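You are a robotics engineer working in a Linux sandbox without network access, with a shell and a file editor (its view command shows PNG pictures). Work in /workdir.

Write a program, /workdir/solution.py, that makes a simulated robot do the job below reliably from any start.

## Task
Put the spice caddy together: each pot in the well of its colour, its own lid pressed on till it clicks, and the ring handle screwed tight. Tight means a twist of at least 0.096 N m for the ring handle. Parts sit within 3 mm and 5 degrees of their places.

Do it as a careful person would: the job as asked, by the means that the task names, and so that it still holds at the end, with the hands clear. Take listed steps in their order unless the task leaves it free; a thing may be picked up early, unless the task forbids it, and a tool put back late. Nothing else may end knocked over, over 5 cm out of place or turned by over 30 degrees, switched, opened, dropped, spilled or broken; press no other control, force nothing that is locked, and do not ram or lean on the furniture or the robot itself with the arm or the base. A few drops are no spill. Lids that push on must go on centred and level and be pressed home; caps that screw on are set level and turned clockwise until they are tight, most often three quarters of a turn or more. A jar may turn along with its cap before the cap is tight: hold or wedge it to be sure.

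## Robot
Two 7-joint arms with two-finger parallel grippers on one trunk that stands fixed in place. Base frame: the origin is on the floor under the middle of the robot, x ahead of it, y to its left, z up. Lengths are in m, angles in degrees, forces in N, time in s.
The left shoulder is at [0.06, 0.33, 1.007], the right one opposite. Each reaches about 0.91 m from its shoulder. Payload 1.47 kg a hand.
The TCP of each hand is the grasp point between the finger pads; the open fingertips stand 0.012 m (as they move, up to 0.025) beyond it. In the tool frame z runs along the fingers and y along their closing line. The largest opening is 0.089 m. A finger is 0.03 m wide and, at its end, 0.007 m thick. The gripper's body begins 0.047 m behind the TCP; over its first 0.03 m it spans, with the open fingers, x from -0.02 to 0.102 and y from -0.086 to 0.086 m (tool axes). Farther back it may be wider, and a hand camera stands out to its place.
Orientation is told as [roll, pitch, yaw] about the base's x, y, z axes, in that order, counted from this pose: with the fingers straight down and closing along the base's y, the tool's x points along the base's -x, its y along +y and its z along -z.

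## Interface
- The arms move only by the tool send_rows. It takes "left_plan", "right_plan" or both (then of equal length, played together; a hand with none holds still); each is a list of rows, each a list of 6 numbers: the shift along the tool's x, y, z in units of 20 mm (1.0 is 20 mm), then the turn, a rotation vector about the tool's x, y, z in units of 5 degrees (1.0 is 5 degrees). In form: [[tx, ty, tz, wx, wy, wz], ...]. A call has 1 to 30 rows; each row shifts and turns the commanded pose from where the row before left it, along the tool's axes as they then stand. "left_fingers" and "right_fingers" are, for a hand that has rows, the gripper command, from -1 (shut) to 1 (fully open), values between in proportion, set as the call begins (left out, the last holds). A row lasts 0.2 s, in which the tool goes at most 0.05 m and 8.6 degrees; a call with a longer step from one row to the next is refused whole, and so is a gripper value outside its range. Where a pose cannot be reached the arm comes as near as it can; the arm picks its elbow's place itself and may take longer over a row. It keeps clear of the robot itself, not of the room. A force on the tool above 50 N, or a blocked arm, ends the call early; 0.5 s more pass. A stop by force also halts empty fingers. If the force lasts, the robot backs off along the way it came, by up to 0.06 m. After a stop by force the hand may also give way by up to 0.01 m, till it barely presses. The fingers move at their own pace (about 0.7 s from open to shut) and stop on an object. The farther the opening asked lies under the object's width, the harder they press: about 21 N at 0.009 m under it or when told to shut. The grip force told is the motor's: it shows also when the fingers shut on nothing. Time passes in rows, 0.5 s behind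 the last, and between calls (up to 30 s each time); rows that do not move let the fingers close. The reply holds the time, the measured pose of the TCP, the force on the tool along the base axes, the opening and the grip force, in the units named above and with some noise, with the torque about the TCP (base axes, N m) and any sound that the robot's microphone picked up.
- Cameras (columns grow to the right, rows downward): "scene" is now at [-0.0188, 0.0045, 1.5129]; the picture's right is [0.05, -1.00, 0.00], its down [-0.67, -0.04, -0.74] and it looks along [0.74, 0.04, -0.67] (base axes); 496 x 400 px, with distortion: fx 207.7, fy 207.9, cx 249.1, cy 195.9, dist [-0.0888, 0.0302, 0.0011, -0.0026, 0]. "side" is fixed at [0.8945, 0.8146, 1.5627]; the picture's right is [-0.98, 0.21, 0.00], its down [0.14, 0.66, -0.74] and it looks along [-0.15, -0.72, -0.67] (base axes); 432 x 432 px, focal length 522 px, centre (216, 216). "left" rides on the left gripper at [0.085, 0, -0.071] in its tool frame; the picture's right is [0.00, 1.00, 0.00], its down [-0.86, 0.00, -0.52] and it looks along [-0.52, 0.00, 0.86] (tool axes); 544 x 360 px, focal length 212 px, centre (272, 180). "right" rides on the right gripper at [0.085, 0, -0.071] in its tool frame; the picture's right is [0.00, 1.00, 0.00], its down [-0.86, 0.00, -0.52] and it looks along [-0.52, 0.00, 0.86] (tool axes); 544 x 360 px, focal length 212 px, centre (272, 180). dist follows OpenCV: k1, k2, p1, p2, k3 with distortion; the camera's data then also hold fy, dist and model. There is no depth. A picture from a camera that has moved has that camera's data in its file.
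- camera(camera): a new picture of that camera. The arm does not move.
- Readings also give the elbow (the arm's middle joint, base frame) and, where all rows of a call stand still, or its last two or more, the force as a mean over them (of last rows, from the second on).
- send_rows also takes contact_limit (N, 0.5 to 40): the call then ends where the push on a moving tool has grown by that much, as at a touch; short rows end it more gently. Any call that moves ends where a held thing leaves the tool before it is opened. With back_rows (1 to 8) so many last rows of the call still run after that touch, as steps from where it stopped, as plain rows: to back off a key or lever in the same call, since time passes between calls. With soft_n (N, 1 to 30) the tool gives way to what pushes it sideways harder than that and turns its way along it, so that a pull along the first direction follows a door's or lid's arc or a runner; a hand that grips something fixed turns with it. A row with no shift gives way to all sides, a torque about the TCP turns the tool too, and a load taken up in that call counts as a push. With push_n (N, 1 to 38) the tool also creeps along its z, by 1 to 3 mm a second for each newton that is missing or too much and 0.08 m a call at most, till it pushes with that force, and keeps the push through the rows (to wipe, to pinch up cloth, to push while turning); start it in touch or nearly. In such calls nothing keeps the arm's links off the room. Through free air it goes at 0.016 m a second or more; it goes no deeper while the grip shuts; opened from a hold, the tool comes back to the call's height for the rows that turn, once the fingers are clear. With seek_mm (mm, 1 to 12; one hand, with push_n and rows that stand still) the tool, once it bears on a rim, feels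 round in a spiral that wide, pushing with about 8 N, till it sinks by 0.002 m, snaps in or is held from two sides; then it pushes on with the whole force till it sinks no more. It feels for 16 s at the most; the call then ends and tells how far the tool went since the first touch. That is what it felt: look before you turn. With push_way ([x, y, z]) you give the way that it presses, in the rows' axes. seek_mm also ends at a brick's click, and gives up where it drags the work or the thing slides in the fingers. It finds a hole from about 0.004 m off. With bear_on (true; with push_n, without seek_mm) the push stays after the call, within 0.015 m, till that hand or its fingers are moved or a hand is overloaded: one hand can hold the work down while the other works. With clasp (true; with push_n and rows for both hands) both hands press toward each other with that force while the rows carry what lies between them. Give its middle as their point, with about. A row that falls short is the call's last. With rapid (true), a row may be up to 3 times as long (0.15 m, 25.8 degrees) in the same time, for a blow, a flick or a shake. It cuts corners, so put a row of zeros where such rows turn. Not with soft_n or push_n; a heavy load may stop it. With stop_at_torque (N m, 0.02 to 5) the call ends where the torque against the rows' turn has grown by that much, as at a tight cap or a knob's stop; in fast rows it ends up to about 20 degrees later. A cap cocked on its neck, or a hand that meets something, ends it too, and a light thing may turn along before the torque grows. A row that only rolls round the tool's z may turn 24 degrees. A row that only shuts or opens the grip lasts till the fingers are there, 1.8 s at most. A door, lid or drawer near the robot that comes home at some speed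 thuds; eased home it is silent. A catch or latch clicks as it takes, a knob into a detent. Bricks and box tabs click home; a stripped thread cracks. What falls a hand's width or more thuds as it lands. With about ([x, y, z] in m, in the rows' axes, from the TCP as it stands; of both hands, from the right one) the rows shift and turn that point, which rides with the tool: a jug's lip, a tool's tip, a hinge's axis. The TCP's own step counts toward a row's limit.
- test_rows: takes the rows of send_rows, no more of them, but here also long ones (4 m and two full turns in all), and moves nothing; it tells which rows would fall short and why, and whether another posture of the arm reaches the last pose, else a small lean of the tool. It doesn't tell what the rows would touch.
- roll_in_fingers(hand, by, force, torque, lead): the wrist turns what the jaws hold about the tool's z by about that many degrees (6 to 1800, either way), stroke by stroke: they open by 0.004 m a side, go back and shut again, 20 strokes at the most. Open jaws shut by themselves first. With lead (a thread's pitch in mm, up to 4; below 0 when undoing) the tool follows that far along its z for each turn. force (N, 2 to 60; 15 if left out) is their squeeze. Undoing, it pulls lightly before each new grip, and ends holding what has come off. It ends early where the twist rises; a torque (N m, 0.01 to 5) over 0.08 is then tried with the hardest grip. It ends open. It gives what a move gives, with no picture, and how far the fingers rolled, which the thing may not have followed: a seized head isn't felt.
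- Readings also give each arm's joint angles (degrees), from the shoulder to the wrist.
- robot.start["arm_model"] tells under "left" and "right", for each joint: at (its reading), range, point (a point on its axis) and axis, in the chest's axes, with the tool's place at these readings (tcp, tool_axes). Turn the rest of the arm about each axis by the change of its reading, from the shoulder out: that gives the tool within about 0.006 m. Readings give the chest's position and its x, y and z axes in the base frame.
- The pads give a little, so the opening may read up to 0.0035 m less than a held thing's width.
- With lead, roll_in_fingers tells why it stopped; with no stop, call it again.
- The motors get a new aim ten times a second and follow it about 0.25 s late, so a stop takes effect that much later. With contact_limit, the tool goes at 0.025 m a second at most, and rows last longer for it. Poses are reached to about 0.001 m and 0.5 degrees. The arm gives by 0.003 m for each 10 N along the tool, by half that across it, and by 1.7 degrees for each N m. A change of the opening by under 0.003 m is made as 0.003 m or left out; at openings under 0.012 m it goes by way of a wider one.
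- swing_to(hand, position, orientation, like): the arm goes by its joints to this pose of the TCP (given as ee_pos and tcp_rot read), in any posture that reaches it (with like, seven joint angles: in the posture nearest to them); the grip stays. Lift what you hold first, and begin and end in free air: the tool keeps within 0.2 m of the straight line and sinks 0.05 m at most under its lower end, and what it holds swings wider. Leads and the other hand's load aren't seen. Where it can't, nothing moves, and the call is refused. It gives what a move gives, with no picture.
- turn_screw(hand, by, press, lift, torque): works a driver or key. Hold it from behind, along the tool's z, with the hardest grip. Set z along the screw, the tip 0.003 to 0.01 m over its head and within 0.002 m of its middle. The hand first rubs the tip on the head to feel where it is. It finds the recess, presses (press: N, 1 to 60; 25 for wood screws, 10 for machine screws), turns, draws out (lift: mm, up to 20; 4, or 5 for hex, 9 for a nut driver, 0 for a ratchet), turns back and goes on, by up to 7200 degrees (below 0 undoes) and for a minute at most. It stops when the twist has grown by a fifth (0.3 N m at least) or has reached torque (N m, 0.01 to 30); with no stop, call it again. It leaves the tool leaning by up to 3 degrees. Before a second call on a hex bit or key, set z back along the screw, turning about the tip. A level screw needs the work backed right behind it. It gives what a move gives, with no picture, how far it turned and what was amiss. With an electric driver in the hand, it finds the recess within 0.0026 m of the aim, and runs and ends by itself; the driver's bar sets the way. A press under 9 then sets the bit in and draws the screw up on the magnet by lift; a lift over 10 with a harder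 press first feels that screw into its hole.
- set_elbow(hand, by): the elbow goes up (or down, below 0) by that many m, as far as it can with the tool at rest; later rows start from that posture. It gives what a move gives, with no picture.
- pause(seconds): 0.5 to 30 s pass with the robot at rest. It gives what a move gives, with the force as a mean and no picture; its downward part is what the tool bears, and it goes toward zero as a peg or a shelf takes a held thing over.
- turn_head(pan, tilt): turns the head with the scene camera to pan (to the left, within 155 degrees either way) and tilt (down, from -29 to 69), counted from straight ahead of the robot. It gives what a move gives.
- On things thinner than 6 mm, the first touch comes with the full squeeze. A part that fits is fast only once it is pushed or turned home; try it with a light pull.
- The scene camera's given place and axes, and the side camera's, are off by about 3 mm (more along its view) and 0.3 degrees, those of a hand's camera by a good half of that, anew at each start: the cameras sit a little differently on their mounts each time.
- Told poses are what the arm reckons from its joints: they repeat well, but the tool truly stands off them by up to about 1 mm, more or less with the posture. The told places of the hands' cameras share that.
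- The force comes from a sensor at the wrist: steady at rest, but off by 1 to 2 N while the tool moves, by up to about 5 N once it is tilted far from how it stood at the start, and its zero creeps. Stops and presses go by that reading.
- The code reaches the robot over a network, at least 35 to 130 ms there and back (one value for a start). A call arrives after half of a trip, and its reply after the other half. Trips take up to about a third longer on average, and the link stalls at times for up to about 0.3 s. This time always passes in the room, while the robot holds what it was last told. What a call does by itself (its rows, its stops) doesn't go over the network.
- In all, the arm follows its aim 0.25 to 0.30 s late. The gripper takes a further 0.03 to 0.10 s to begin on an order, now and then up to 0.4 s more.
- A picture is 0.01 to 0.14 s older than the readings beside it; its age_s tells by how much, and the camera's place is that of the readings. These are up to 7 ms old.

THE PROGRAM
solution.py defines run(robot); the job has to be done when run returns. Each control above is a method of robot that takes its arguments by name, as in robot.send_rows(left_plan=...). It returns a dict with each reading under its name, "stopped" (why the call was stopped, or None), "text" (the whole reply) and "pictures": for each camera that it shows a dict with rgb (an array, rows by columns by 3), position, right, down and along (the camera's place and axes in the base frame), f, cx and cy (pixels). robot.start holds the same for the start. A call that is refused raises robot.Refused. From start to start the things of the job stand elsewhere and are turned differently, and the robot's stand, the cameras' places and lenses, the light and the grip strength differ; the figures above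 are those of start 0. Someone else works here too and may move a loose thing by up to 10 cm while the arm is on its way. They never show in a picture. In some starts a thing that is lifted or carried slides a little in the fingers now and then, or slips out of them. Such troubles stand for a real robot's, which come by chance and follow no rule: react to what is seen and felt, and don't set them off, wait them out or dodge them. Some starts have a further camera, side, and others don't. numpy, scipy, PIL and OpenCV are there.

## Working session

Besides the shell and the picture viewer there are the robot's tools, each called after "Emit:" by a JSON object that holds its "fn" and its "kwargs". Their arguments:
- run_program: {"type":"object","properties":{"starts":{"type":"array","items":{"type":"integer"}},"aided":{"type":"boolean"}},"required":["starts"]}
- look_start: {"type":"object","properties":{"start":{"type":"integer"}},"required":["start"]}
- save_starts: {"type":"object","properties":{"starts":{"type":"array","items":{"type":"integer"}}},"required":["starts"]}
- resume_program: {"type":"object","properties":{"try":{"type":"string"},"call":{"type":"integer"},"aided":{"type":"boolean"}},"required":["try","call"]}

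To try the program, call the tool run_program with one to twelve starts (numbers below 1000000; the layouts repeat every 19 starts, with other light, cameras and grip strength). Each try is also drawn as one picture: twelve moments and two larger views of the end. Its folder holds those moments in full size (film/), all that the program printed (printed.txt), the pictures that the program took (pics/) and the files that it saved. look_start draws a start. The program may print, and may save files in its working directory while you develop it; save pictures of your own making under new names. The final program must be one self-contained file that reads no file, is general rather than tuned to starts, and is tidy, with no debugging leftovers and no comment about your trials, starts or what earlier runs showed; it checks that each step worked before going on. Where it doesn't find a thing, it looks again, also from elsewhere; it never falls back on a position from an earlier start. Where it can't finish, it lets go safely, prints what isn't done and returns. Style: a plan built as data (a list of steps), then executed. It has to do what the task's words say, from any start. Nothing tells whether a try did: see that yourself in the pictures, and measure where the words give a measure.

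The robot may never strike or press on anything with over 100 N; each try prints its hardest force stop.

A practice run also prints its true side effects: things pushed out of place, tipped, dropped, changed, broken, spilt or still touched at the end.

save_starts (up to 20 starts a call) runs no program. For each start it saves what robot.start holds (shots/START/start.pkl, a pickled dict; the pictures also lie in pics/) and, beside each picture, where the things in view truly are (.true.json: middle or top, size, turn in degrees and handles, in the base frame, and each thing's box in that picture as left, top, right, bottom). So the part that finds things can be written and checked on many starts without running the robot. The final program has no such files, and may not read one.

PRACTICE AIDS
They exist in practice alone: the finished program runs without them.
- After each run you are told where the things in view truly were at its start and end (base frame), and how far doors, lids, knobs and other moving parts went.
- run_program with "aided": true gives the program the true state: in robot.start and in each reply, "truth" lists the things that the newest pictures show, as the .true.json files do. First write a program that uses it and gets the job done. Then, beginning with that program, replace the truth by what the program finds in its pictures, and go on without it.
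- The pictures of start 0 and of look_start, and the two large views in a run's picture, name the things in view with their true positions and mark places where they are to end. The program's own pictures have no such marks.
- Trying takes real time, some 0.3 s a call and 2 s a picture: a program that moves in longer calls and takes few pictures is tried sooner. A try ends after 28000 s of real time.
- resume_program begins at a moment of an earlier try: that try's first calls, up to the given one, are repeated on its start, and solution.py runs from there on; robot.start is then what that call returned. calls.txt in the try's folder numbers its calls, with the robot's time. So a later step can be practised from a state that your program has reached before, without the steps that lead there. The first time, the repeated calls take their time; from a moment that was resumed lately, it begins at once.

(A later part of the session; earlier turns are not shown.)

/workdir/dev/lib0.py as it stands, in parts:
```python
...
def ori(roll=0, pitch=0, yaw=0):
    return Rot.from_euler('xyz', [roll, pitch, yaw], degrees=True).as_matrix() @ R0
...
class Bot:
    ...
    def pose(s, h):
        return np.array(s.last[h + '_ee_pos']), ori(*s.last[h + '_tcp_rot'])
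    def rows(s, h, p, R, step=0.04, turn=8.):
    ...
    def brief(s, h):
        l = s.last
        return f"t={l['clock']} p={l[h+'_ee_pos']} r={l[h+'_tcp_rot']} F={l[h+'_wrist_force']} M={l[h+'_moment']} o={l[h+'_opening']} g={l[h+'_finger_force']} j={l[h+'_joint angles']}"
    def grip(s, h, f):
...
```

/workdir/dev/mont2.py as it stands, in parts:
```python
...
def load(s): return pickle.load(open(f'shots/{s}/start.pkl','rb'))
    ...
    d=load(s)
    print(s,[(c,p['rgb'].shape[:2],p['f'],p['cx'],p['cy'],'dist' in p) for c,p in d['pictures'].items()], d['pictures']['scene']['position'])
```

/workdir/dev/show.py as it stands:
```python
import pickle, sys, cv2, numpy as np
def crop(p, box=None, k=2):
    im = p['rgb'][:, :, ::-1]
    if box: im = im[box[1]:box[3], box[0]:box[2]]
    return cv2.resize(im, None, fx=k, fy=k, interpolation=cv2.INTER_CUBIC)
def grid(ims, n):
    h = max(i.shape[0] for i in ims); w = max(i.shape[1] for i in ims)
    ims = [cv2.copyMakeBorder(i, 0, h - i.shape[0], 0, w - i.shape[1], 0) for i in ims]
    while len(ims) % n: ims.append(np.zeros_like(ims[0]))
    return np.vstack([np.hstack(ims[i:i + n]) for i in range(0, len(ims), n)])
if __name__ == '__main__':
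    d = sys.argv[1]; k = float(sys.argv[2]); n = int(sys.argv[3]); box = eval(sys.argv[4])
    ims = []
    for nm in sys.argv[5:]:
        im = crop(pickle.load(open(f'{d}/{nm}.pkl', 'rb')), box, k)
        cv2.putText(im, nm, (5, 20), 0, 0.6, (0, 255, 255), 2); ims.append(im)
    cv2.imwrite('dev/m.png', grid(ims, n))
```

View /workdir/dev/m.png

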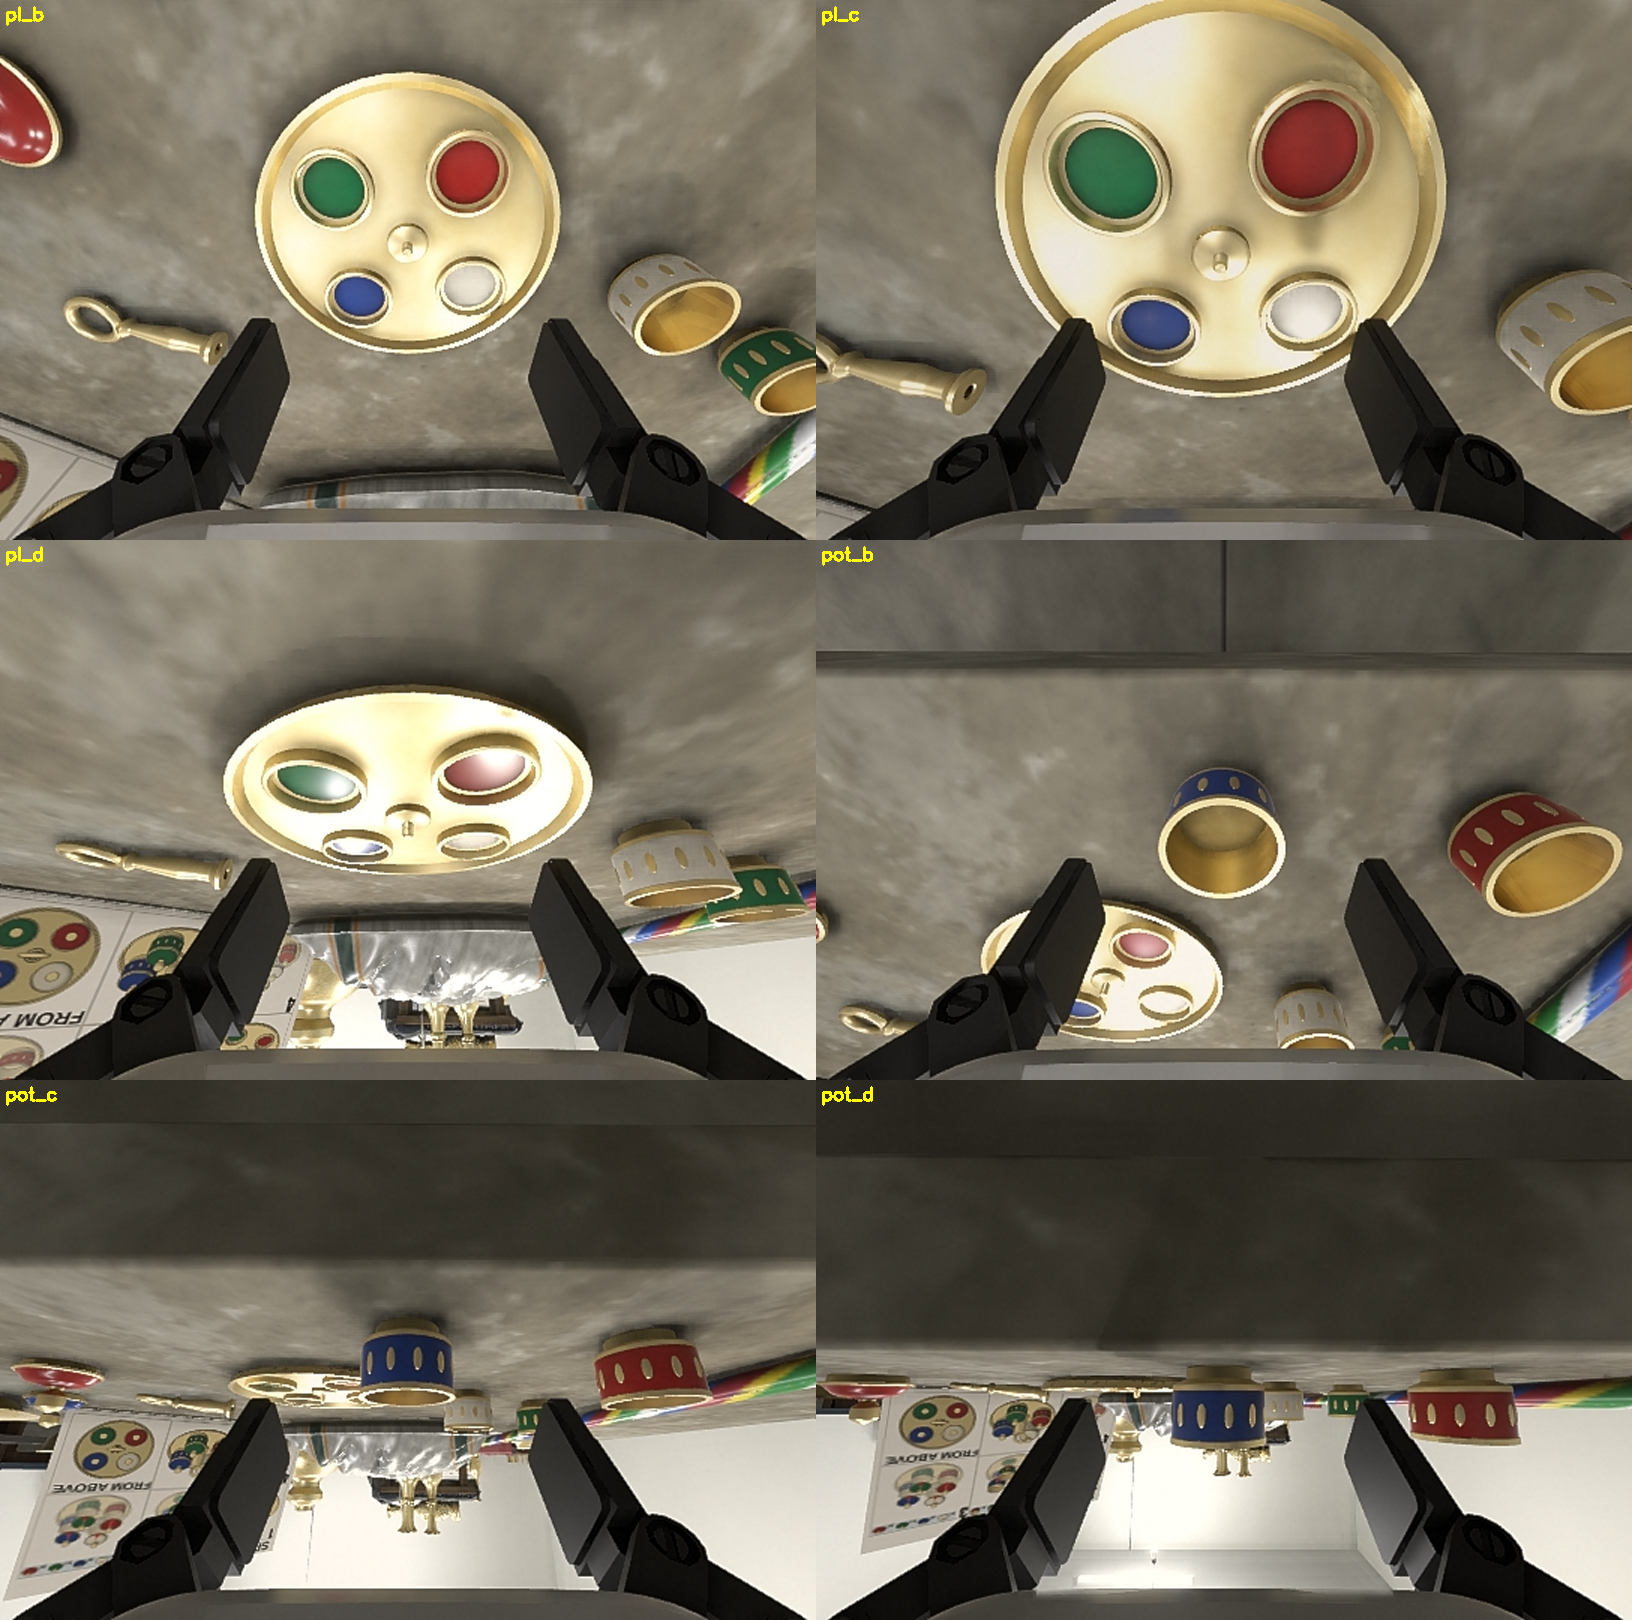

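```bash
cd /workdir; cat > dev/t.py <<'E'
import sys; sys.path.insert(0,'dev')
from show import *
L=lambda n: pickle.load(open(f'runs/002_start0/{n}.pkl','rb'))
ims=[crop(L('lid_b'),(192,100,352,240),4),crop(L('lid_c'),(192,120,352,260),4),crop(L('han_a'),(192,140,352,280),4),
crop(L('pot_d'),(0,160,160,300),4),crop(L('pot_d'),(192,160,352,300),4),crop(L('pl_c'),(0,180,160,320),4),
crop(L('pl_d'),(192,120,352,260),4),crop(L('pl_d'),(20,150,180,290),4),crop(L('pl_c'),(220,50,380,190),4)]
cv2.imwrite('dev/m.png',grid(ims,3))
E
python3 dev/t.py
```

```text
(no output)
```

View /workdir/dev/m.png

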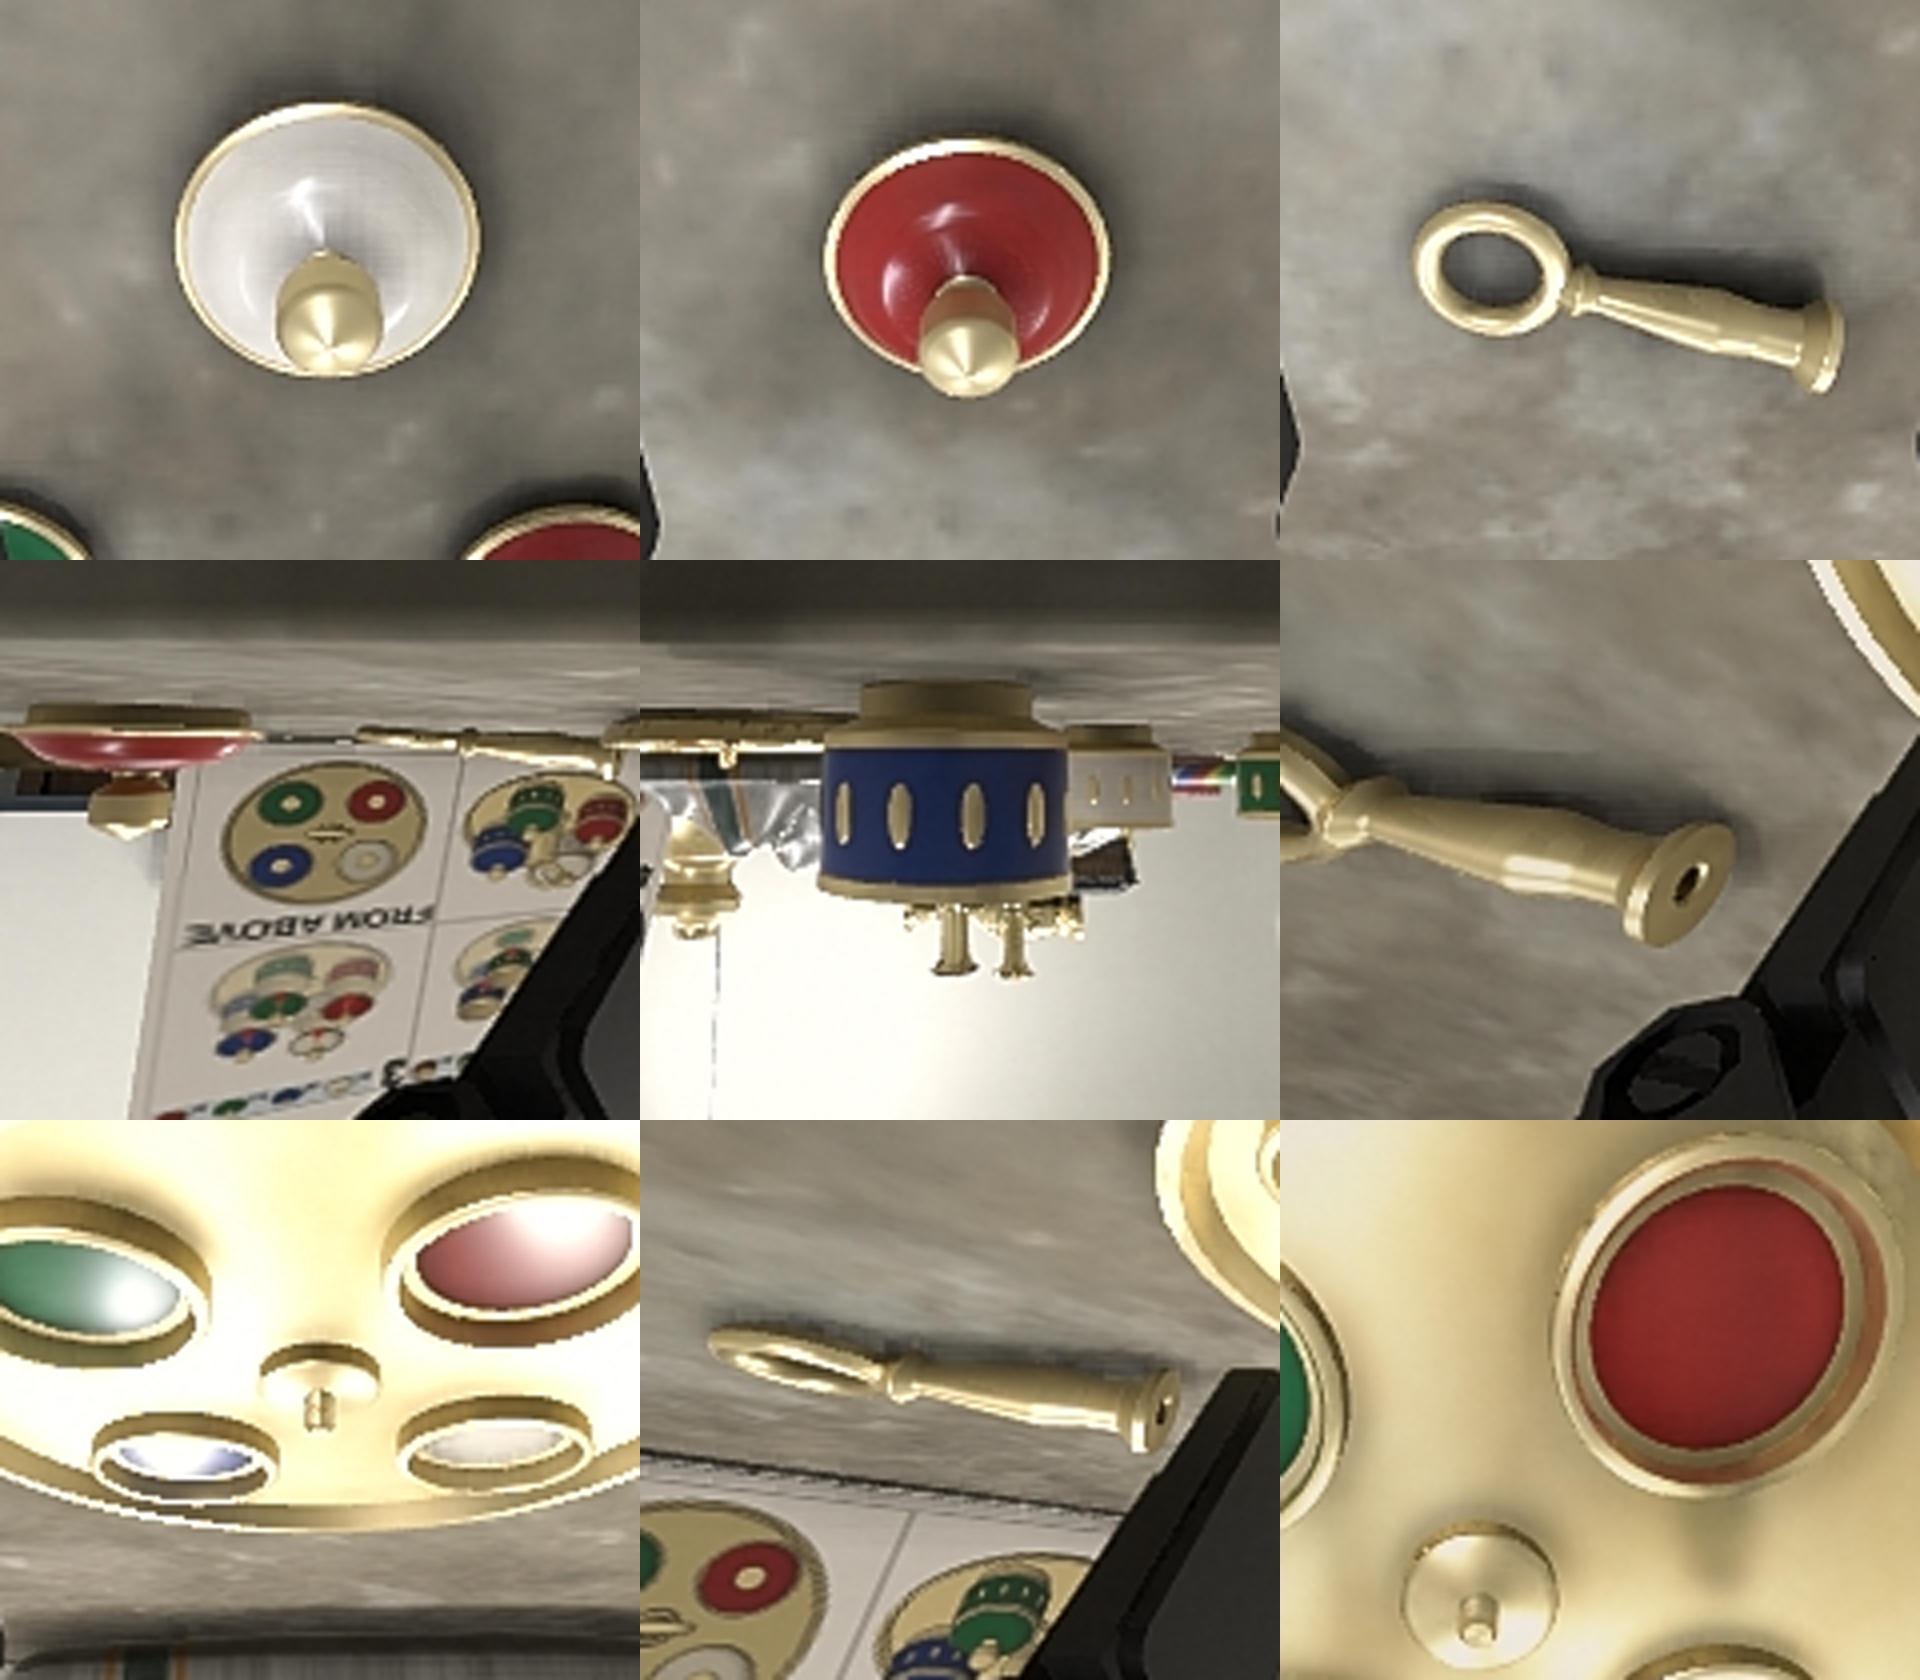

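```bash
cd /workdir; cat > dev/t.py <<'E'
import sys; sys.path.insert(0,'dev')
from show import *
ims=[]
for s in range(6):
    d=pickle.load(open(f'shots/{s}/start.pkl','rb'))
    for c in ('left','right'):
        p=d['pictures'][c]
        ims.append(np.hstack([crop(p,(120,200,200,330),3),crop(p,(344,200,424,330),3)]))
cv2.imwrite('dev/m.png',grid(ims,4))
E
python3 dev/t.py
```

```text
(no output)
```

View /workdir/dev/m.png

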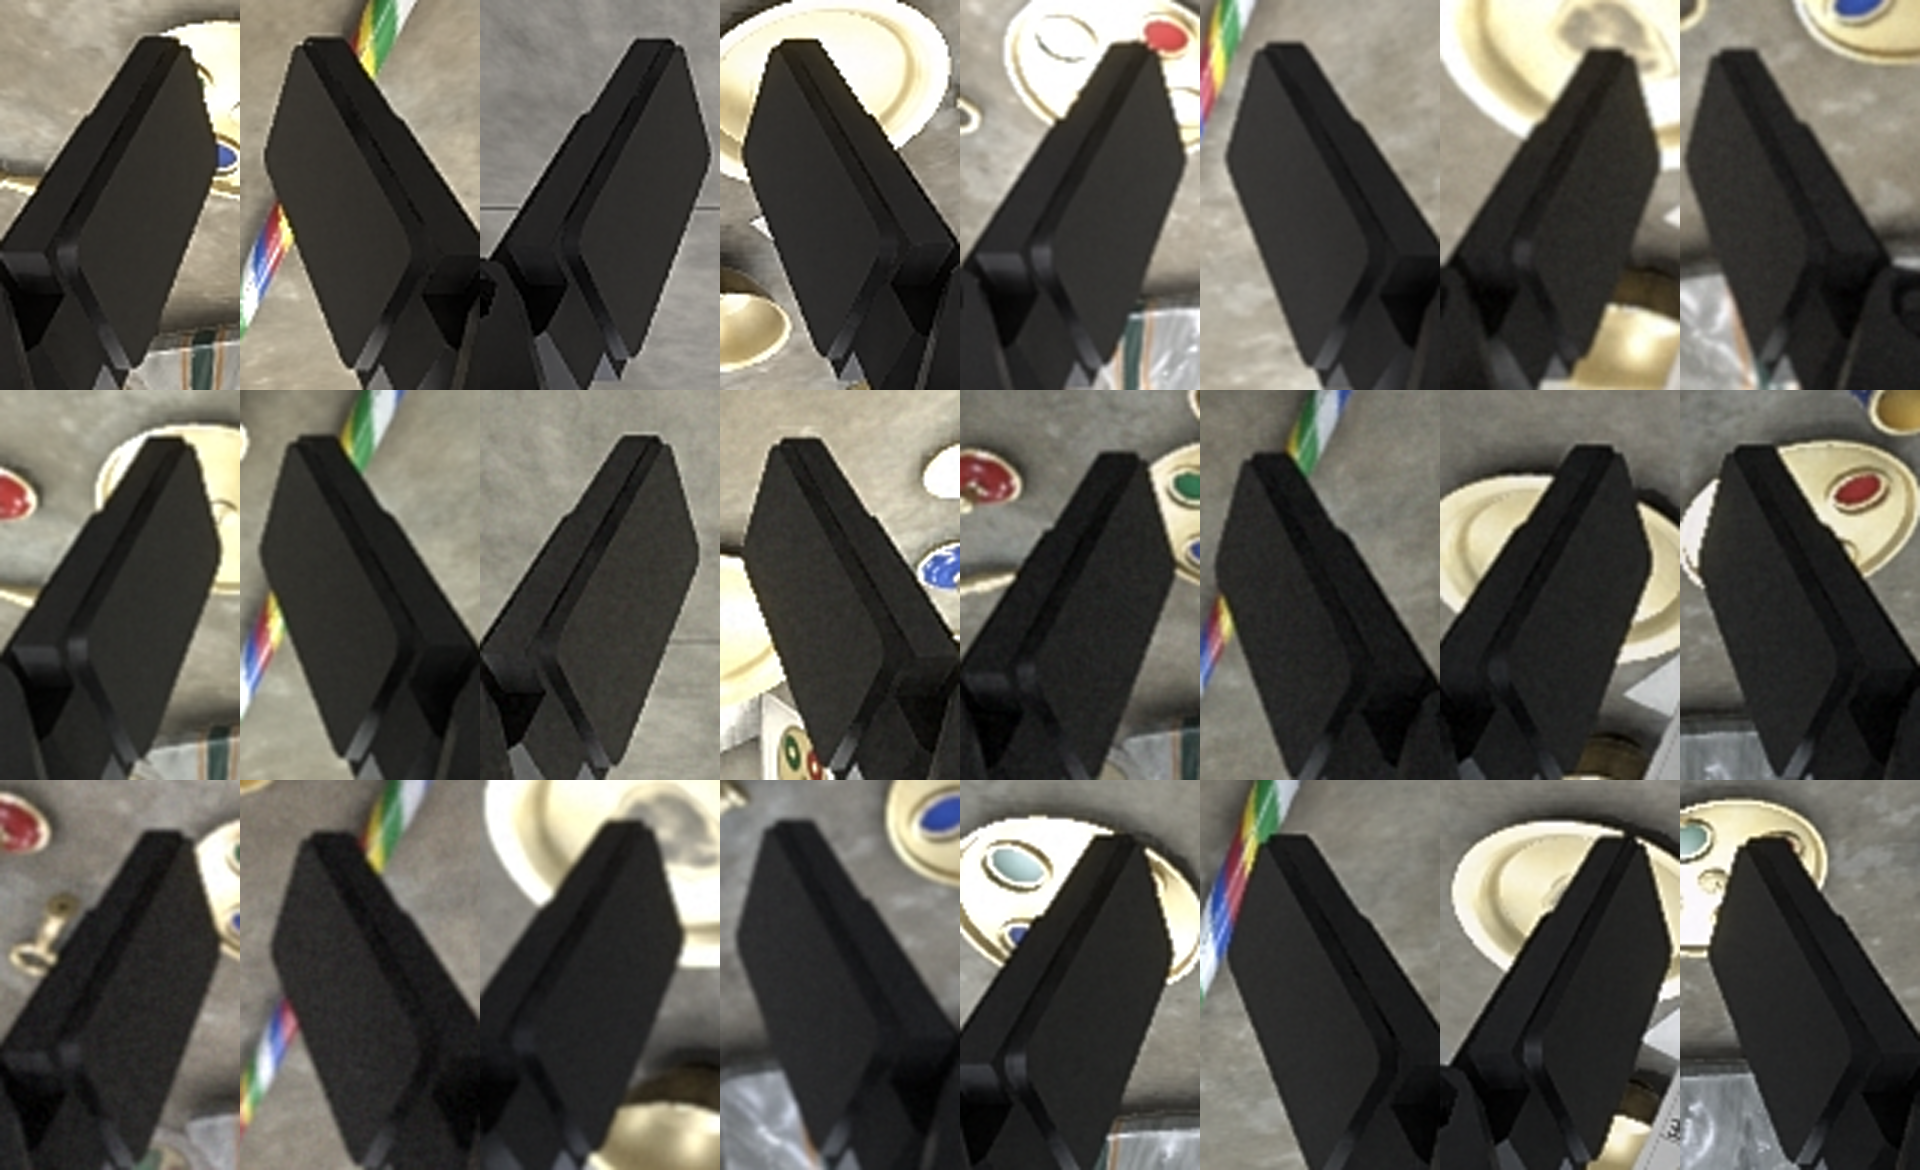

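Emit:
{"fn": "save_starts", "kwargs": {"starts": [19,20,21,22,23,24,25,26,27,28,29,30,31,32,33,34,35,36,37,38]}}

```text
shots/19: start.pkl, pics/000_scene.true.json, pics/000_right.true.json, pics/000_left.true.json, pics/000_side.true.json
shots/20: start.pkl, pics/000_scene.true.json, pics/000_right.true.json, pics/000_left.true.json, pics/000_side.true.json
shots/21: start.pkl, pics/000_scene.true.json, pics/000_right.true.json, pics/000_left.true.json, pics/000_side.true.json
shots/22: start.pkl, pics/000_scene.true.json, pics/000_right.true.json, pics/000_left.true.json, pics/000_side.true.json
shots/23: start.pkl, pics/000_scene.true.json, pics/000_right.true.json, pics/000_left.true.json, pics/000_side.true.json
shots/24: start.pkl, pics/000_scene.true.json, pics/000_right.true.json, pics/000_left.true.json, pics/000_side.true.json
shots/25: start.pkl, pics/000_scene.true.json, pics/000_right.true.json, pics/000_left.true.json, pics/000_side.true.json
shots/26: start.pkl, pics/000_scene.true.json, pics/000_right.true.json, pics/000_left.true.json, pics/000_side.true.json
shots/27: start.pkl, pics/000_scene.true.json, pics/000_right.true.json, pics/000_left.true.json, pics/000_side.true.json
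shots/28: start.pkl, pics/000_scene.true.json, pics/000_right.true.json, pics/000_left.true.json, pics/000_side.true.json
shots/29: start.pkl, pics/000_scene.true.json, pics/000_right.true.json, pics/000_left.true.json, pics/000_side.true.json
shots/30: start.pkl, pics/000_scene.true.json, pics/000_right.true.json, pics/000_left.true.json, pics/000_side.true.json
shots/31: start.pkl, pics/000_scene.true.json, pics/000_right.true.json, pics/000_left.true.json, pics/000_side.true.json
shots/32: start.pkl, pics/000_scene.true.json, pics/000_right.true.json, pics/000_left.true.json, pics/000_side.true.json
shots/33: start.pkl, pics/000_scene.true.json, pics/000_right.true.json, pics/000_left.true.json, pics/000_side.true.json
shots/34: start.pkl, pics/000_scene.true.json, pics/000_right.true.json, pics/000_left.true.json, pics/000_side.true.json
shots/35: start.pkl, pics/000_scene.true.json, pics/000_right.true.json, pics/000_left.true.json, pics/000_side.true.json
shots/36: start.pkl, pics/000_scene.true.json, pics/000_right.true.json, pics/000_left.true.json, pics/000_side.true.json
shots/37: start.pkl, pics/000_scene.true.json, pics/000_right.true.json, pics/000_left.true.json, pics/000_side.true.json
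shots/38: start.pkl, pics/000_scene.true.json, pics/000_right.true.json, pics/000_left.true.json, pics/000_side.true.json
```

```bash
cd /workdir; cat > dev/fcal.py <<'E'
import sys; sys.path.insert(0,'dev')
from show import *
from lib0 import ori
from scipy.ndimage import map_coordinates, gaussian_filter
from scipy.optimize import least_squares
from scipy.spatial.transform import Rotation as Rot
import glob
pics=[];M=[]
for f in sorted(glob.glob('shots/*/start.pkl')):
    d=pickle.load(open(f,'rb'))
    for c in ('left','right'):
        p=d['pictures'][c]; R=ori(*d[c+'_tcp_rot'])
        M.append(np.r_[R.T@(p['position']-d[c+'_ee_pos']),R.T@p['along'],R.T@p['right'],d[c+'_opening']])
        pics.append(p)
M=np.array(M); print(M.mean(0).round(5),M.std(0).round(5))
print([list(pickle.load(open(f'shots/{s}/start.pkl','rb'))['pictures']) for s in range(19,39)])
P0=M.mean(0)[:3]; P0[1]=0
al=M.mean(0)[3:6]; al[1]=0; al/=np.linalg.norm(al); A0=np.array([[0,1,0],np.cross(al,[0,1,0]),al]); print(A0, np.degrees(np.arctan2(-al[0],al[2])))
def proj(X,c):
    q=(X-P0-c[:3])@A0.T
    if len(c)>3: q=q@Rot.from_rotvec(c[3:]).as_matrix()
    return 212.1*q[:,:2]/q[:,2:]+[271.5,179.5]
def edges(g):
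    zt,xf,xn,yo,yo2,zt2,yi=g
    E=[]
    for s in (-1,1):
        for a,b,n in [((-.012,yi,zt),(.011,yi,zt),10),((xf,yi,zt-.028),(xf,yi,zt-.004),10),((xn,yi+.003,zt2),(xn,yi+yo-.001,zt2),4),((xn,yi+yo,zt-.002),(xn,yi+yo,zt-.012),8),((xn,yi+yo2,zt-.017),(xn,yi+yo2,zt-.027),8)]:
            a=np.array(a)*[1,s,1];b=np.array(b)*[1,s,1]
            for t in np.linspace(0,1,n): E.append((a+(b-a)*t,(b-a)/np.linalg.norm(b-a),[0,s*(yi+.003),zt-.015]))
    return [np.array(x) for x in zip(*E)]
def normals(g,c):
    X,T,I=edges(g); u=proj(X,c); t=proj(X+T*1e-4,c)-u; n=np.c_[t[:,1],-t[:,0]]; n/=np.linalg.norm(n,axis=1)[:,None]
    n*=np.sign(((u-proj(I,c))*n).sum(1))[:,None]
    return u,n
def measure(p,g,c,k):
    L=np.minimum(p['rgb'].astype(np.float32).mean(2),255)
    u,n=normals(g,c); s=np.arange(-k,k+.01,.25)
    q=u[:,None]+n[:,None]*s[None,:,None]
    v=map_coordinates(gaussian_filter(L,.6),[q[...,1],q[...,0]],order=1)
    v=np.log(v+20)
    d=gaussian_filter(np.gradient(v,axis=1),(0,2)); i=d.argmax(1).clip(1,len(s)-2); r=np.arange(len(i))
    a,b,e=d[r,i-1],d[r,i],d[r,i+1]
    o=s[i]+.25*np.clip((a-e)/(2*(a-2*b+e)-1e-12),-1,1)
    return u+n*o[:,None],n
g=np.array([.012,-.015,.015,.007,.008,.012,.0444]); C=np.zeros((len(pics),4))
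for it,k in enumerate([10,7,4,3,3]):
    ms=[measure(p,g,c[:3],k) for p,c in zip(pics,C)]
    def res(x,m,X): return ((proj(X,x[:3]*1e-3)-m[0])*m[1]).sum(1)+x[3]
    for rep in range(3):
        X=edges(g)[0]
        for i,m in enumerate(ms):
            r=least_squares(lambda x:np.r_[res(x,m,X),x[3]*.5],np.r_[C[i,:3]*1e3,C[i,3]],loss='soft_l1',f_scale=.3); C[i]=np.r_[r.x[:3]*1e-3,r.x[3]]
        print(C.mean(0).round(5),C.std(0).round(5))
        C-=C.mean(0)*[1,0,1,0]
        r=least_squares(lambda y:np.concatenate([res(np.r_[c[:3]*1e3,c[3]],m,edges(np.r_[y*1e-3,.0444])[0]) for c,m in zip(C,ms)]),g[:6]*1e3,loss='soft_l1',f_scale=.3); g[:6]=r.x*1e-3
    print(k,(g*1e3).round(2),np.median(abs(r.fun)))
print((C[:20]*[1e3,1e3,1e3,1]).round(2))
ims=[]
for p,c in list(zip(pics,C))[:8]:
    im=crop(p,(110,190,434,340),3); 
    for u in proj(edges(g)[0],c[:3]): cv2.circle(im,tuple(((u+.5-[110,190])*3).astype(int)),1,(0,0,255),-1)
    ims.append(im)
cv2.imwrite('dev/m.png',grid(ims[:4],2))
E
time python3 dev/fcal.py
```

```text
[ 8.501e-02 -1.300e-04 -7.061e-02 -5.170e-01  1.800e-04  8.560e-01
  2.500e-04  1.000e+00 -6.000e-05  8.881e-02] [4.8e-04 4.9e-04 4.0e-04 9.4e-04 8.2e-04 5.8e-04 9.1e-04 0.0e+00 8.4e-04
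 7.0e-05]
[['scene', 'right', 'left', 'side'], ['scene', 'right', 'left', 'side'], ['scene', 'right', 'left', 'side'], ['scene', 'right', 'left', 'side'], ['scene', 'right', 'left', 'side'], ['scene', 'right', 'left', 'side'], ['scene', 'right', 'left', 'side'], ['scene', 'right', 'left', 'side'], ['scene', 'right', 'left', 'side'], ['scene', 'right', 'left', 'side'], ['scene', 'right', 'left', 'side'], ['scene', 'right', 'left', 'side'], ['scene', 'right', 'left', 'side'], ['scene', 'right', 'left', 'side'], ['scene', 'right', 'left', 'side'], ['scene', 'right', 'left', 'side'], ['scene', 'right', 'left', 'side'], ['scene', 'right', 'left', 'side'], ['scene', 'right', 'left', 'side'], ['scene', 'right', 'left', 'side']]
[[ 0.          1.          0.        ]
 [-0.85598878  0.         -0.5169944 ]
 [-0.5169944   0.          0.85598878]] 31.130857033879053
[-2.3000e-04 -2.0000e-05  1.6000e-03 -3.4613e-01] [0.00144 0.00109 0.00187 0.20936]
[ 0.0000e+00 -2.0000e-05 -2.0000e-05 -3.5011e-01] [0.00146 0.00111 0.0019  0.20644]
[ 0.0000e+00 -2.0000e-05 -0.0000e+00 -3.5324e-01] [0.00148 0.00112 0.00192 0.20333]
10 [ 10.64 -14.62   9.15  11.57  12.54  17.04  44.4 ] 0.172499936829126
[-1.0000e-04 -2.0000e-05  1.4000e-04 -2.4258e-01] [0.00154 0.00116 0.00199 0.18123]
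[-0.0000e+00 -2.0000e-05 -0.0000e+00 -2.4439e-01] [0.00153 0.00115 0.00199 0.18122]
[-0.0000e+00 -2.0000e-05 -0.0000e+00 -2.4617e-01] [0.00152 0.00115 0.00198 0.18116]
7 [ 10.56 -14.49  10.56  10.59  11.58  15.24  44.4 ] 0.15014548832273666
[ 1.0000e-05 -2.0000e-05 -3.0000e-05 -2.6863e-01] [0.00153 0.00115 0.00198 0.18092]
[-0.0000e+00 -2.0000e-05 -0.0000e+00 -2.6965e-01] [0.00152 0.00115 0.00198 0.18098]
[-0.0000e+00 -2.0000e-05 -0.0000e+00 -2.7045e-01] [0.00152 0.00115 0.00197 0.18104]
4 [ 10.58 -14.52  11.06  10.2   11.2   14.72  44.4 ] 0.14406051543126575
[ 0.0000e+00 -2.0000e-05 -0.0000e+00 -2.7348e-01] [0.00152 0.00115 0.00197 0.18437]
[-0.0000e+00 -2.0000e-05 -0.0000e+00 -2.7422e-01] [0.00152 0.00115 0.00197 0.18445]
[-0.000e+00 -2.000e-05 -0.000e+00 -2.749e-01] [0.00152 0.00115 0.00197 0.18448]
3 [ 10.58 -14.52  11.31  10.02  11.02  14.44  44.4 ] 0.1407762965216334
[ 0.0000e+00 -2.0000e-05 -0.0000e+00 -2.7751e-01] [0.00152 0.00115 0.00197 0.18441]
[-0.000e+00 -2.000e-05 -0.000e+00 -2.781e-01] [0.00152 0.00115 0.00197 0.1844 ]
[-0.0000e+00 -2.0000e-05 -0.0000e+00 -2.7869e-01] [0.00152 0.00115 0.00197 0.18441]
3 [ 10.58 -14.53  11.34   9.99  10.99  14.41  44.4 ] 0.14313477527851834
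[[-2.65 -0.36  0.15 -0.09]
 [-0.38 -1.17 -2.29 -0.08]
 [-1.01 -1.14 -0.59 -0.39]
 [ 2.76  1.38 -3.3  -0.54]
 [-1.22 -0.14  1.12 -0.01]
 [ 0.42  0.18  2.49 -0.43]
 [ 0.08 -1.43 -0.69 -0.25]
 [ 0.44 -1.6  -0.19 -0.12]
 [-0.64 -2.    0.6  -0.2 ]
 [ 0.98  2.87  1.   -0.19]
 [ 1.97  0.82 -1.58 -0.1 ]
 [ 0.76 -1.87  1.2  -0.5 ]
 [-0.2   0.57 -2.81  0.03]
 [ 1.21 -1.25  0.28 -0.44]
 [ 2.39  1.15 -2.8  -0.23]
 [ 0.07 -2.09  0.28 -0.06]
 [ 0.22 -0.03  2.64 -0.04]
 [-0.56 -1.73  0.21 -0.03]
 [ 1.76  0.11 -1.67 -0.06]
 [ 1.41 -0.48 -0.67 -0.3 ]]
real	0m22.243s
user	0m25.904s
sys	0m0.344s
```

```bash
cd /workdir; cat > dev/t.py <<'E'
import sys; sys.path.insert(0,'dev')
from show import *
from lib0 import ori
import glob
np.set_printoptions(suppress=True,linewidth=200)
for f in sorted(glob.glob('runs/002_start0/*.pkl')):
    p=pickle.load(open(f,'rb')); d=p['read']; c='left' if 'pl_' in f or 'pot_' in f else 'right'
    R=ori(*d[c+'_tcp_rot'])
    print(f[-10:],c,(R.T@(p['position']-d[c+'_ee_pos'])*1e3).round(2),(R.T@p['along']).round(4),(R.T@p['right']).round(4),p['age_s'])
for s in [0,19,38,1,20]:
    d=pickle.load(open(f'shots/{s}/start.pkl','rb'))
    for c in ('left','right'):
        p=d['pictures'][c];R=ori(*d[c+'_tcp_rot'])
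        print(s,c,d[c+'_ee_pos'],(R.T@(p['position']-d[c+'_ee_pos'])*1e3).round(2),(R.T@p['along']).round(4),(R.T@p['right']).round(4))
E
python3 dev/t.py
```

```text
/han_a.pkl right [ 85.58  -0.2  -70.45] [-0.519   0.0012  0.8548] [ 0.0001  1.     -0.0013] 0.029
/han_b.pkl right [ 85.38  -0.38 -70.85] [-0.5184  0.0006  0.8552] [0.0016 1.     0.0002] 0.051
/han_c.pkl right [ 85.58  -0.03 -69.95] [-0.5187 -0.0002  0.8549] [-0.0004  1.      0.    ] 0.04
/han_d.pkl right [ 85.48  -0.03 -69.95] [-0.5186 -0.0002  0.855 ] [-0.0004  1.      0.0001] 0.018
/lid_a.pkl right [ 85.3   -0.07 -70.3 ] [-0.5186  0.0006  0.855 ] [ 0.0001  1.     -0.0006] 0.043
/lid_b.pkl right [ 85.14  -0.43 -70.21] [-0.5177  0.0011  0.8556] [ 0.0011  1.     -0.0007] 0.035
/lid_c.pkl right [ 85.7  -0.3 -70.3] [-0.5175  0.0001  0.8557] [ 0.0001  1.     -0.0001] 0.04
0/pl_a.pkl left [ 85.48  -0.42 -70.95] [-0.518   0.0007  0.8554] [-0.0004  1.     -0.001 ] 0.035
0/pl_b.pkl left [ 85.6   -0.45 -70.8 ] [-0.5178  0.0007  0.8555] [ 0.0007  1.     -0.0003] 0.041
0/pl_c.pkl left [ 86.    -0.85 -71.3 ] [-0.5181  0.      0.8554] [0.0009 1.     0.0005] 0.041
0/pl_d.pkl left [ 85.84  -1.16 -70.93] [-0.5193 -0.0009  0.8546] [-0.0012  1.      0.0003] 0.022
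/pot_a.pkl left [ 85.48  -0.97 -71.15] [-0.5179 -0.      0.8554] [-0.0009  1.     -0.0004] 0.034
/pot_b.pkl left [ 85.92  -0.38 -70.55] [-0.5184  0.0009  0.8551] [ 0.0009  1.     -0.0005] 0.045
/pot_c.pkl left [ 85.23  -0.52 -71.42] [-0.519  -0.0009  0.8548] [-0.0009  1.      0.0006] 0.035
/pot_d.pkl left [ 85.57  -0.64 -71.28] [-0.5191  0.      0.8547] [-0.0003  1.     -0.0002] 0.034
r_over.pkl right [ 85.5    0.03 -70.3 ] [-0.5184  0.0007  0.8551] [-0.0005  1.     -0.001 ] 0.02
0 left [0.4659, 0.2056, 0.9937] [ 85.35  -0.4  -70.8 ] [-0.5176  0.0002  0.8557] [0.0008 1.     0.0003]
0 right [0.4589, -0.658, 1.07] [ 85.5   -0.27 -70.3 ] [-0.518   0.0005  0.8553] [-0.0002  1.     -0.0005]
19 left [0.4206, 0.1937, 1.0669] [ 85.7  -0.2 -71.1] [-0.5162  0.      0.8565] [0.0006 1.     0.0004]
19 right [0.4268, -0.1796, 1.0496] [ 85.48   0.05 -70.55] [-0.5156 -0.0001  0.8569] [0.0007 1.     0.0006]
38 left [0.4226, 0.1889, 1.0775] [ 84.2   -0.35 -71.  ] [-0.5163  0.0005  0.8564] [-0.0005  1.     -0.0009]
38 right [0.3561, -0.1637, 1.09] [ 85.1   -0.15 -70.  ] [-0.5172  0.0004  0.8559] [ 0.0005  1.     -0.0002]
1 left [0.4358, 0.1551, 1.0331] [ 85.5  -0.1 -71. ] [-0.5182  0.0009  0.8553] [-0.0005  1.     -0.0015]
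1 right [0.574, -0.3352, 0.993] [ 85.58   0.27 -70.25] [-0.5179  0.0012  0.8554] [-0.0012  1.     -0.0021]
20 left [0.4242, 0.1841, 1.0843] [ 85.2   -0.95 -71.1 ] [-0.5173 -0.0006  0.8558] [-0.0001  1.      0.0006]
20 right [0.3985, -0.2353, 1.0823] [ 85.   -0.6 -70.1] [-0.5175 -0.0014  0.8557] [-0.0007  1.      0.0011]
```

```bash
cd /workdir; cat > dev/lib1.py <<'E'
import pickle, time
import numpy as np
from scipy.spatial.transform import Rotation as Rot
np.set_printoptions(suppress=True, linewidth=200, precision=4)
UP = np.array([0., 0., 1.])
def rot(v): return Rot.from_rotvec(v).as_matrix()
def way(deg): return np.array([np.cos(np.radians(deg)), np.sin(np.radians(deg)), 0.])
def bearing(v): return float(np.degrees(np.arctan2(v[1], v[0])))
def frame(heading, tilt=0., lean=None):
    lean = heading if lean is None else lean
    return rot(way(lean - 90) * np.radians(tilt)) @ rot(UP * np.radians(heading)) @ np.diag([1., -1., -1.])
def split(R):
    axis = np.cross(-UP, R[:, 2]); s = np.linalg.norm(axis)
    swing = axis / max(s, 1e-9) * np.arctan2(s, -R[2, 2])
    h = bearing((rot(-swing) @ R)[:, 0])
    return np.r_[swing[:2], np.radians((h + 190) % 360 - 190)]
def join(a): return rot([a[0], a[1], 0]) @ rot([0, 0, a[2]]) @ np.diag([1., -1., -1.])
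def told(r): return Rot.from_euler('xyz', r, degrees=True).as_matrix() @ np.diag([-1., 1., -1.])
class Bot:
    def __init__(s, robot):
        s.r = robot; s.last = {}; s.truth = {}; s.take(robot.start)
        s.cmd = {h: s.pose(h) for h in ('left', 'right')}
        s.sh = {'left': np.array([.06, .33, 1.007]), 'right': np.array([.06, -.33, 1.007])}
    def take(s, rep):
        s.last.update(rep)
        for t in rep.get('truth') or []: s.truth[t['name']] = t
        return rep
    def T(s, n): return np.array(s.truth[n]['centre'])
    def pose(s, h): return np.array(s.last[h + '_ee_pos']), told(s.last[h + '_tcp_rot'])
    def rows(s, h, stops, step=0.045, turn=8.):
        p, R = s.cmd[h]; out = []
        for q, Q in stops:
            Q = R if Q is None else Q; q = np.array(q, float)
            a, b, p0 = split(R), split(Q), p
            n = int(max(1, np.ceil(np.linalg.norm(q - p) / step), np.ceil(np.degrees(np.linalg.norm(b - a)) / turn)))
            for i in range(1, n + 1):
                p1, R1 = p0 + (q - p0) * i / n, join(a + (b - a) * i / n)
                out.append([float(v) for v in np.r_[R.T @ (p1 - p) / .02, Rot.from_matrix(R.T @ R1).as_rotvec(degrees=True) / 5]])
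                p, R = p1, R1
        return out, (p, R)
    def path(s, h, stops, fingers=None, step=0.045, turn=8., still=0, **kw):
        rows, end = s.rows(h, stops, step, turn)
        rows += [[0.] * 6] * still
        if fingers is not None: kw[h + '_fingers'] = float(fingers)
        for i in range(0, len(rows), 30):
            rep = s.take(s.r.send_rows(**{h + '_plan': rows[i:i + 30]}, **kw))
            if rep['stopped']: break
        p, R = s.pose(h)
        e = (p - end[0]) * 1e3; ea = Rot.from_matrix(R @ end[1].T).as_rotvec(degrees=True)
        s.cmd[h] = (p, R) if rep['stopped'] or np.linalg.norm(e) > 5 or 'push_n' in kw or 'soft_n' in kw else end
        extra = [l for l in rep['text'].split('\n') if not l.startswith(('left_', 'right_', 'chest', 'head', 'clock')) and 'joints allow' not in l]
        print('go', h, end[0].round(4), 'err', e.round(1), ea.round(1), s.brief(h), kw or '', extra or '')
        return rep
    def go(s, h, p, R=None, **kw): return s.path(h, [(p, R)], **kw)
    def by(s, h, d, **kw): return s.go(h, s.cmd[h][0] + np.array(d), None, **kw)
    def brief(s, h):
        l = s.last
        return f"t={l['clock']} F={l[h+'_wrist_force']} M={l[h+'_moment']} o={l[h+'_opening']} g={l[h+'_finger_force']} j={[round(v) for v in l[h+'_joint angles']]}"
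    def grip(s, h, w): return s.by(h, [0, 0, 0], fingers=float(np.clip(w / .0445 - 1, -1, 1)))
    def snap(s, cam, name):
        rep = s.take(s.r.camera(camera=cam))
        p = dict(rep['pictures'][cam]); p['rgb'] = np.array(p['rgb']); p['cam'] = cam
        p['read'] = {k: v for k, v in s.last.items() if k not in ('pictures', 'arm_model')}
        p['truth'] = dict(s.truth)
        pickle.dump(p, open(f'{name}.pkl', 'wb'))
        return rep
    def over(s, h, c, dist, tilt=31, dh=0, **kw):
        R = frame(bearing(c - s.sh[h]) + dh, tilt)
        along = R @ [-.517, 0, .856]
        return s.go(h, c - along * dist - R @ [.085, 0, -.0706], R, **kw)
E
cat > dev/e2.py <<'E'
def run(robot):
    b = Bot(robot)
    b.snap('left', 'l_start'); b.snap('right', 'r_start')
    b.go('left', [0.45, 0.40, 1.05], frame(0, 31))
    b.go('right', [0.45, -0.40, 1.05], frame(0, 31))
    b.over('right', np.array([.66, -.2, .75]), .33); b.snap('right', 'r_over')
    for c in ('white', 'red', 'green', 'blue'):
        b.over('right', b.T(c + ' pot lid') * [1, 1, 0] + [0, 0, .757], .18); b.snap('right', 'lid_' + c)
    b.over('right', b.T('ring handle'), .18); b.snap('right', 'han')
    b.go('right', [0.45, -0.40, 1.05], frame(0, 31))
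    b.over('left', np.array([.68, .18, .75]), .33); b.snap('left', 'l_over')
    for c in ('white', 'red', 'green', 'blue'):
        b.over('left', b.T(c + ' spice pot') + [0, 0, .02], .16); b.snap('left', 'pot_' + c)
    b.over('left', b.T('caddy plate'), .2); b.snap('left', 'pl_a')
    b.over('left', b.T('caddy plate'), .2, 31, 50); b.snap('left', 'pl_b')
    b.over('left', b.T('caddy plate'), .2, 10); b.snap('left', 'pl_c')
    b.go('left', [0.6, 0.30, 0.95], frame(0, 31))
    for d in ([.001, 0, 0], [.001, 0, 0], [0, .001, 0], [0, .001, 0], [0, 0, .001], [0, 0, 0], [-.002, -.002, -.001]): b.by('left', d)
    for w in (.075, .06, .05, .035, .02, .012, 0):
        b.grip('left', w); b.snap('left', f'op_{int(w*1e3)}')
E
cat dev/lib1.py dev/e2.py > solution.py
```

```text
(no output)
```

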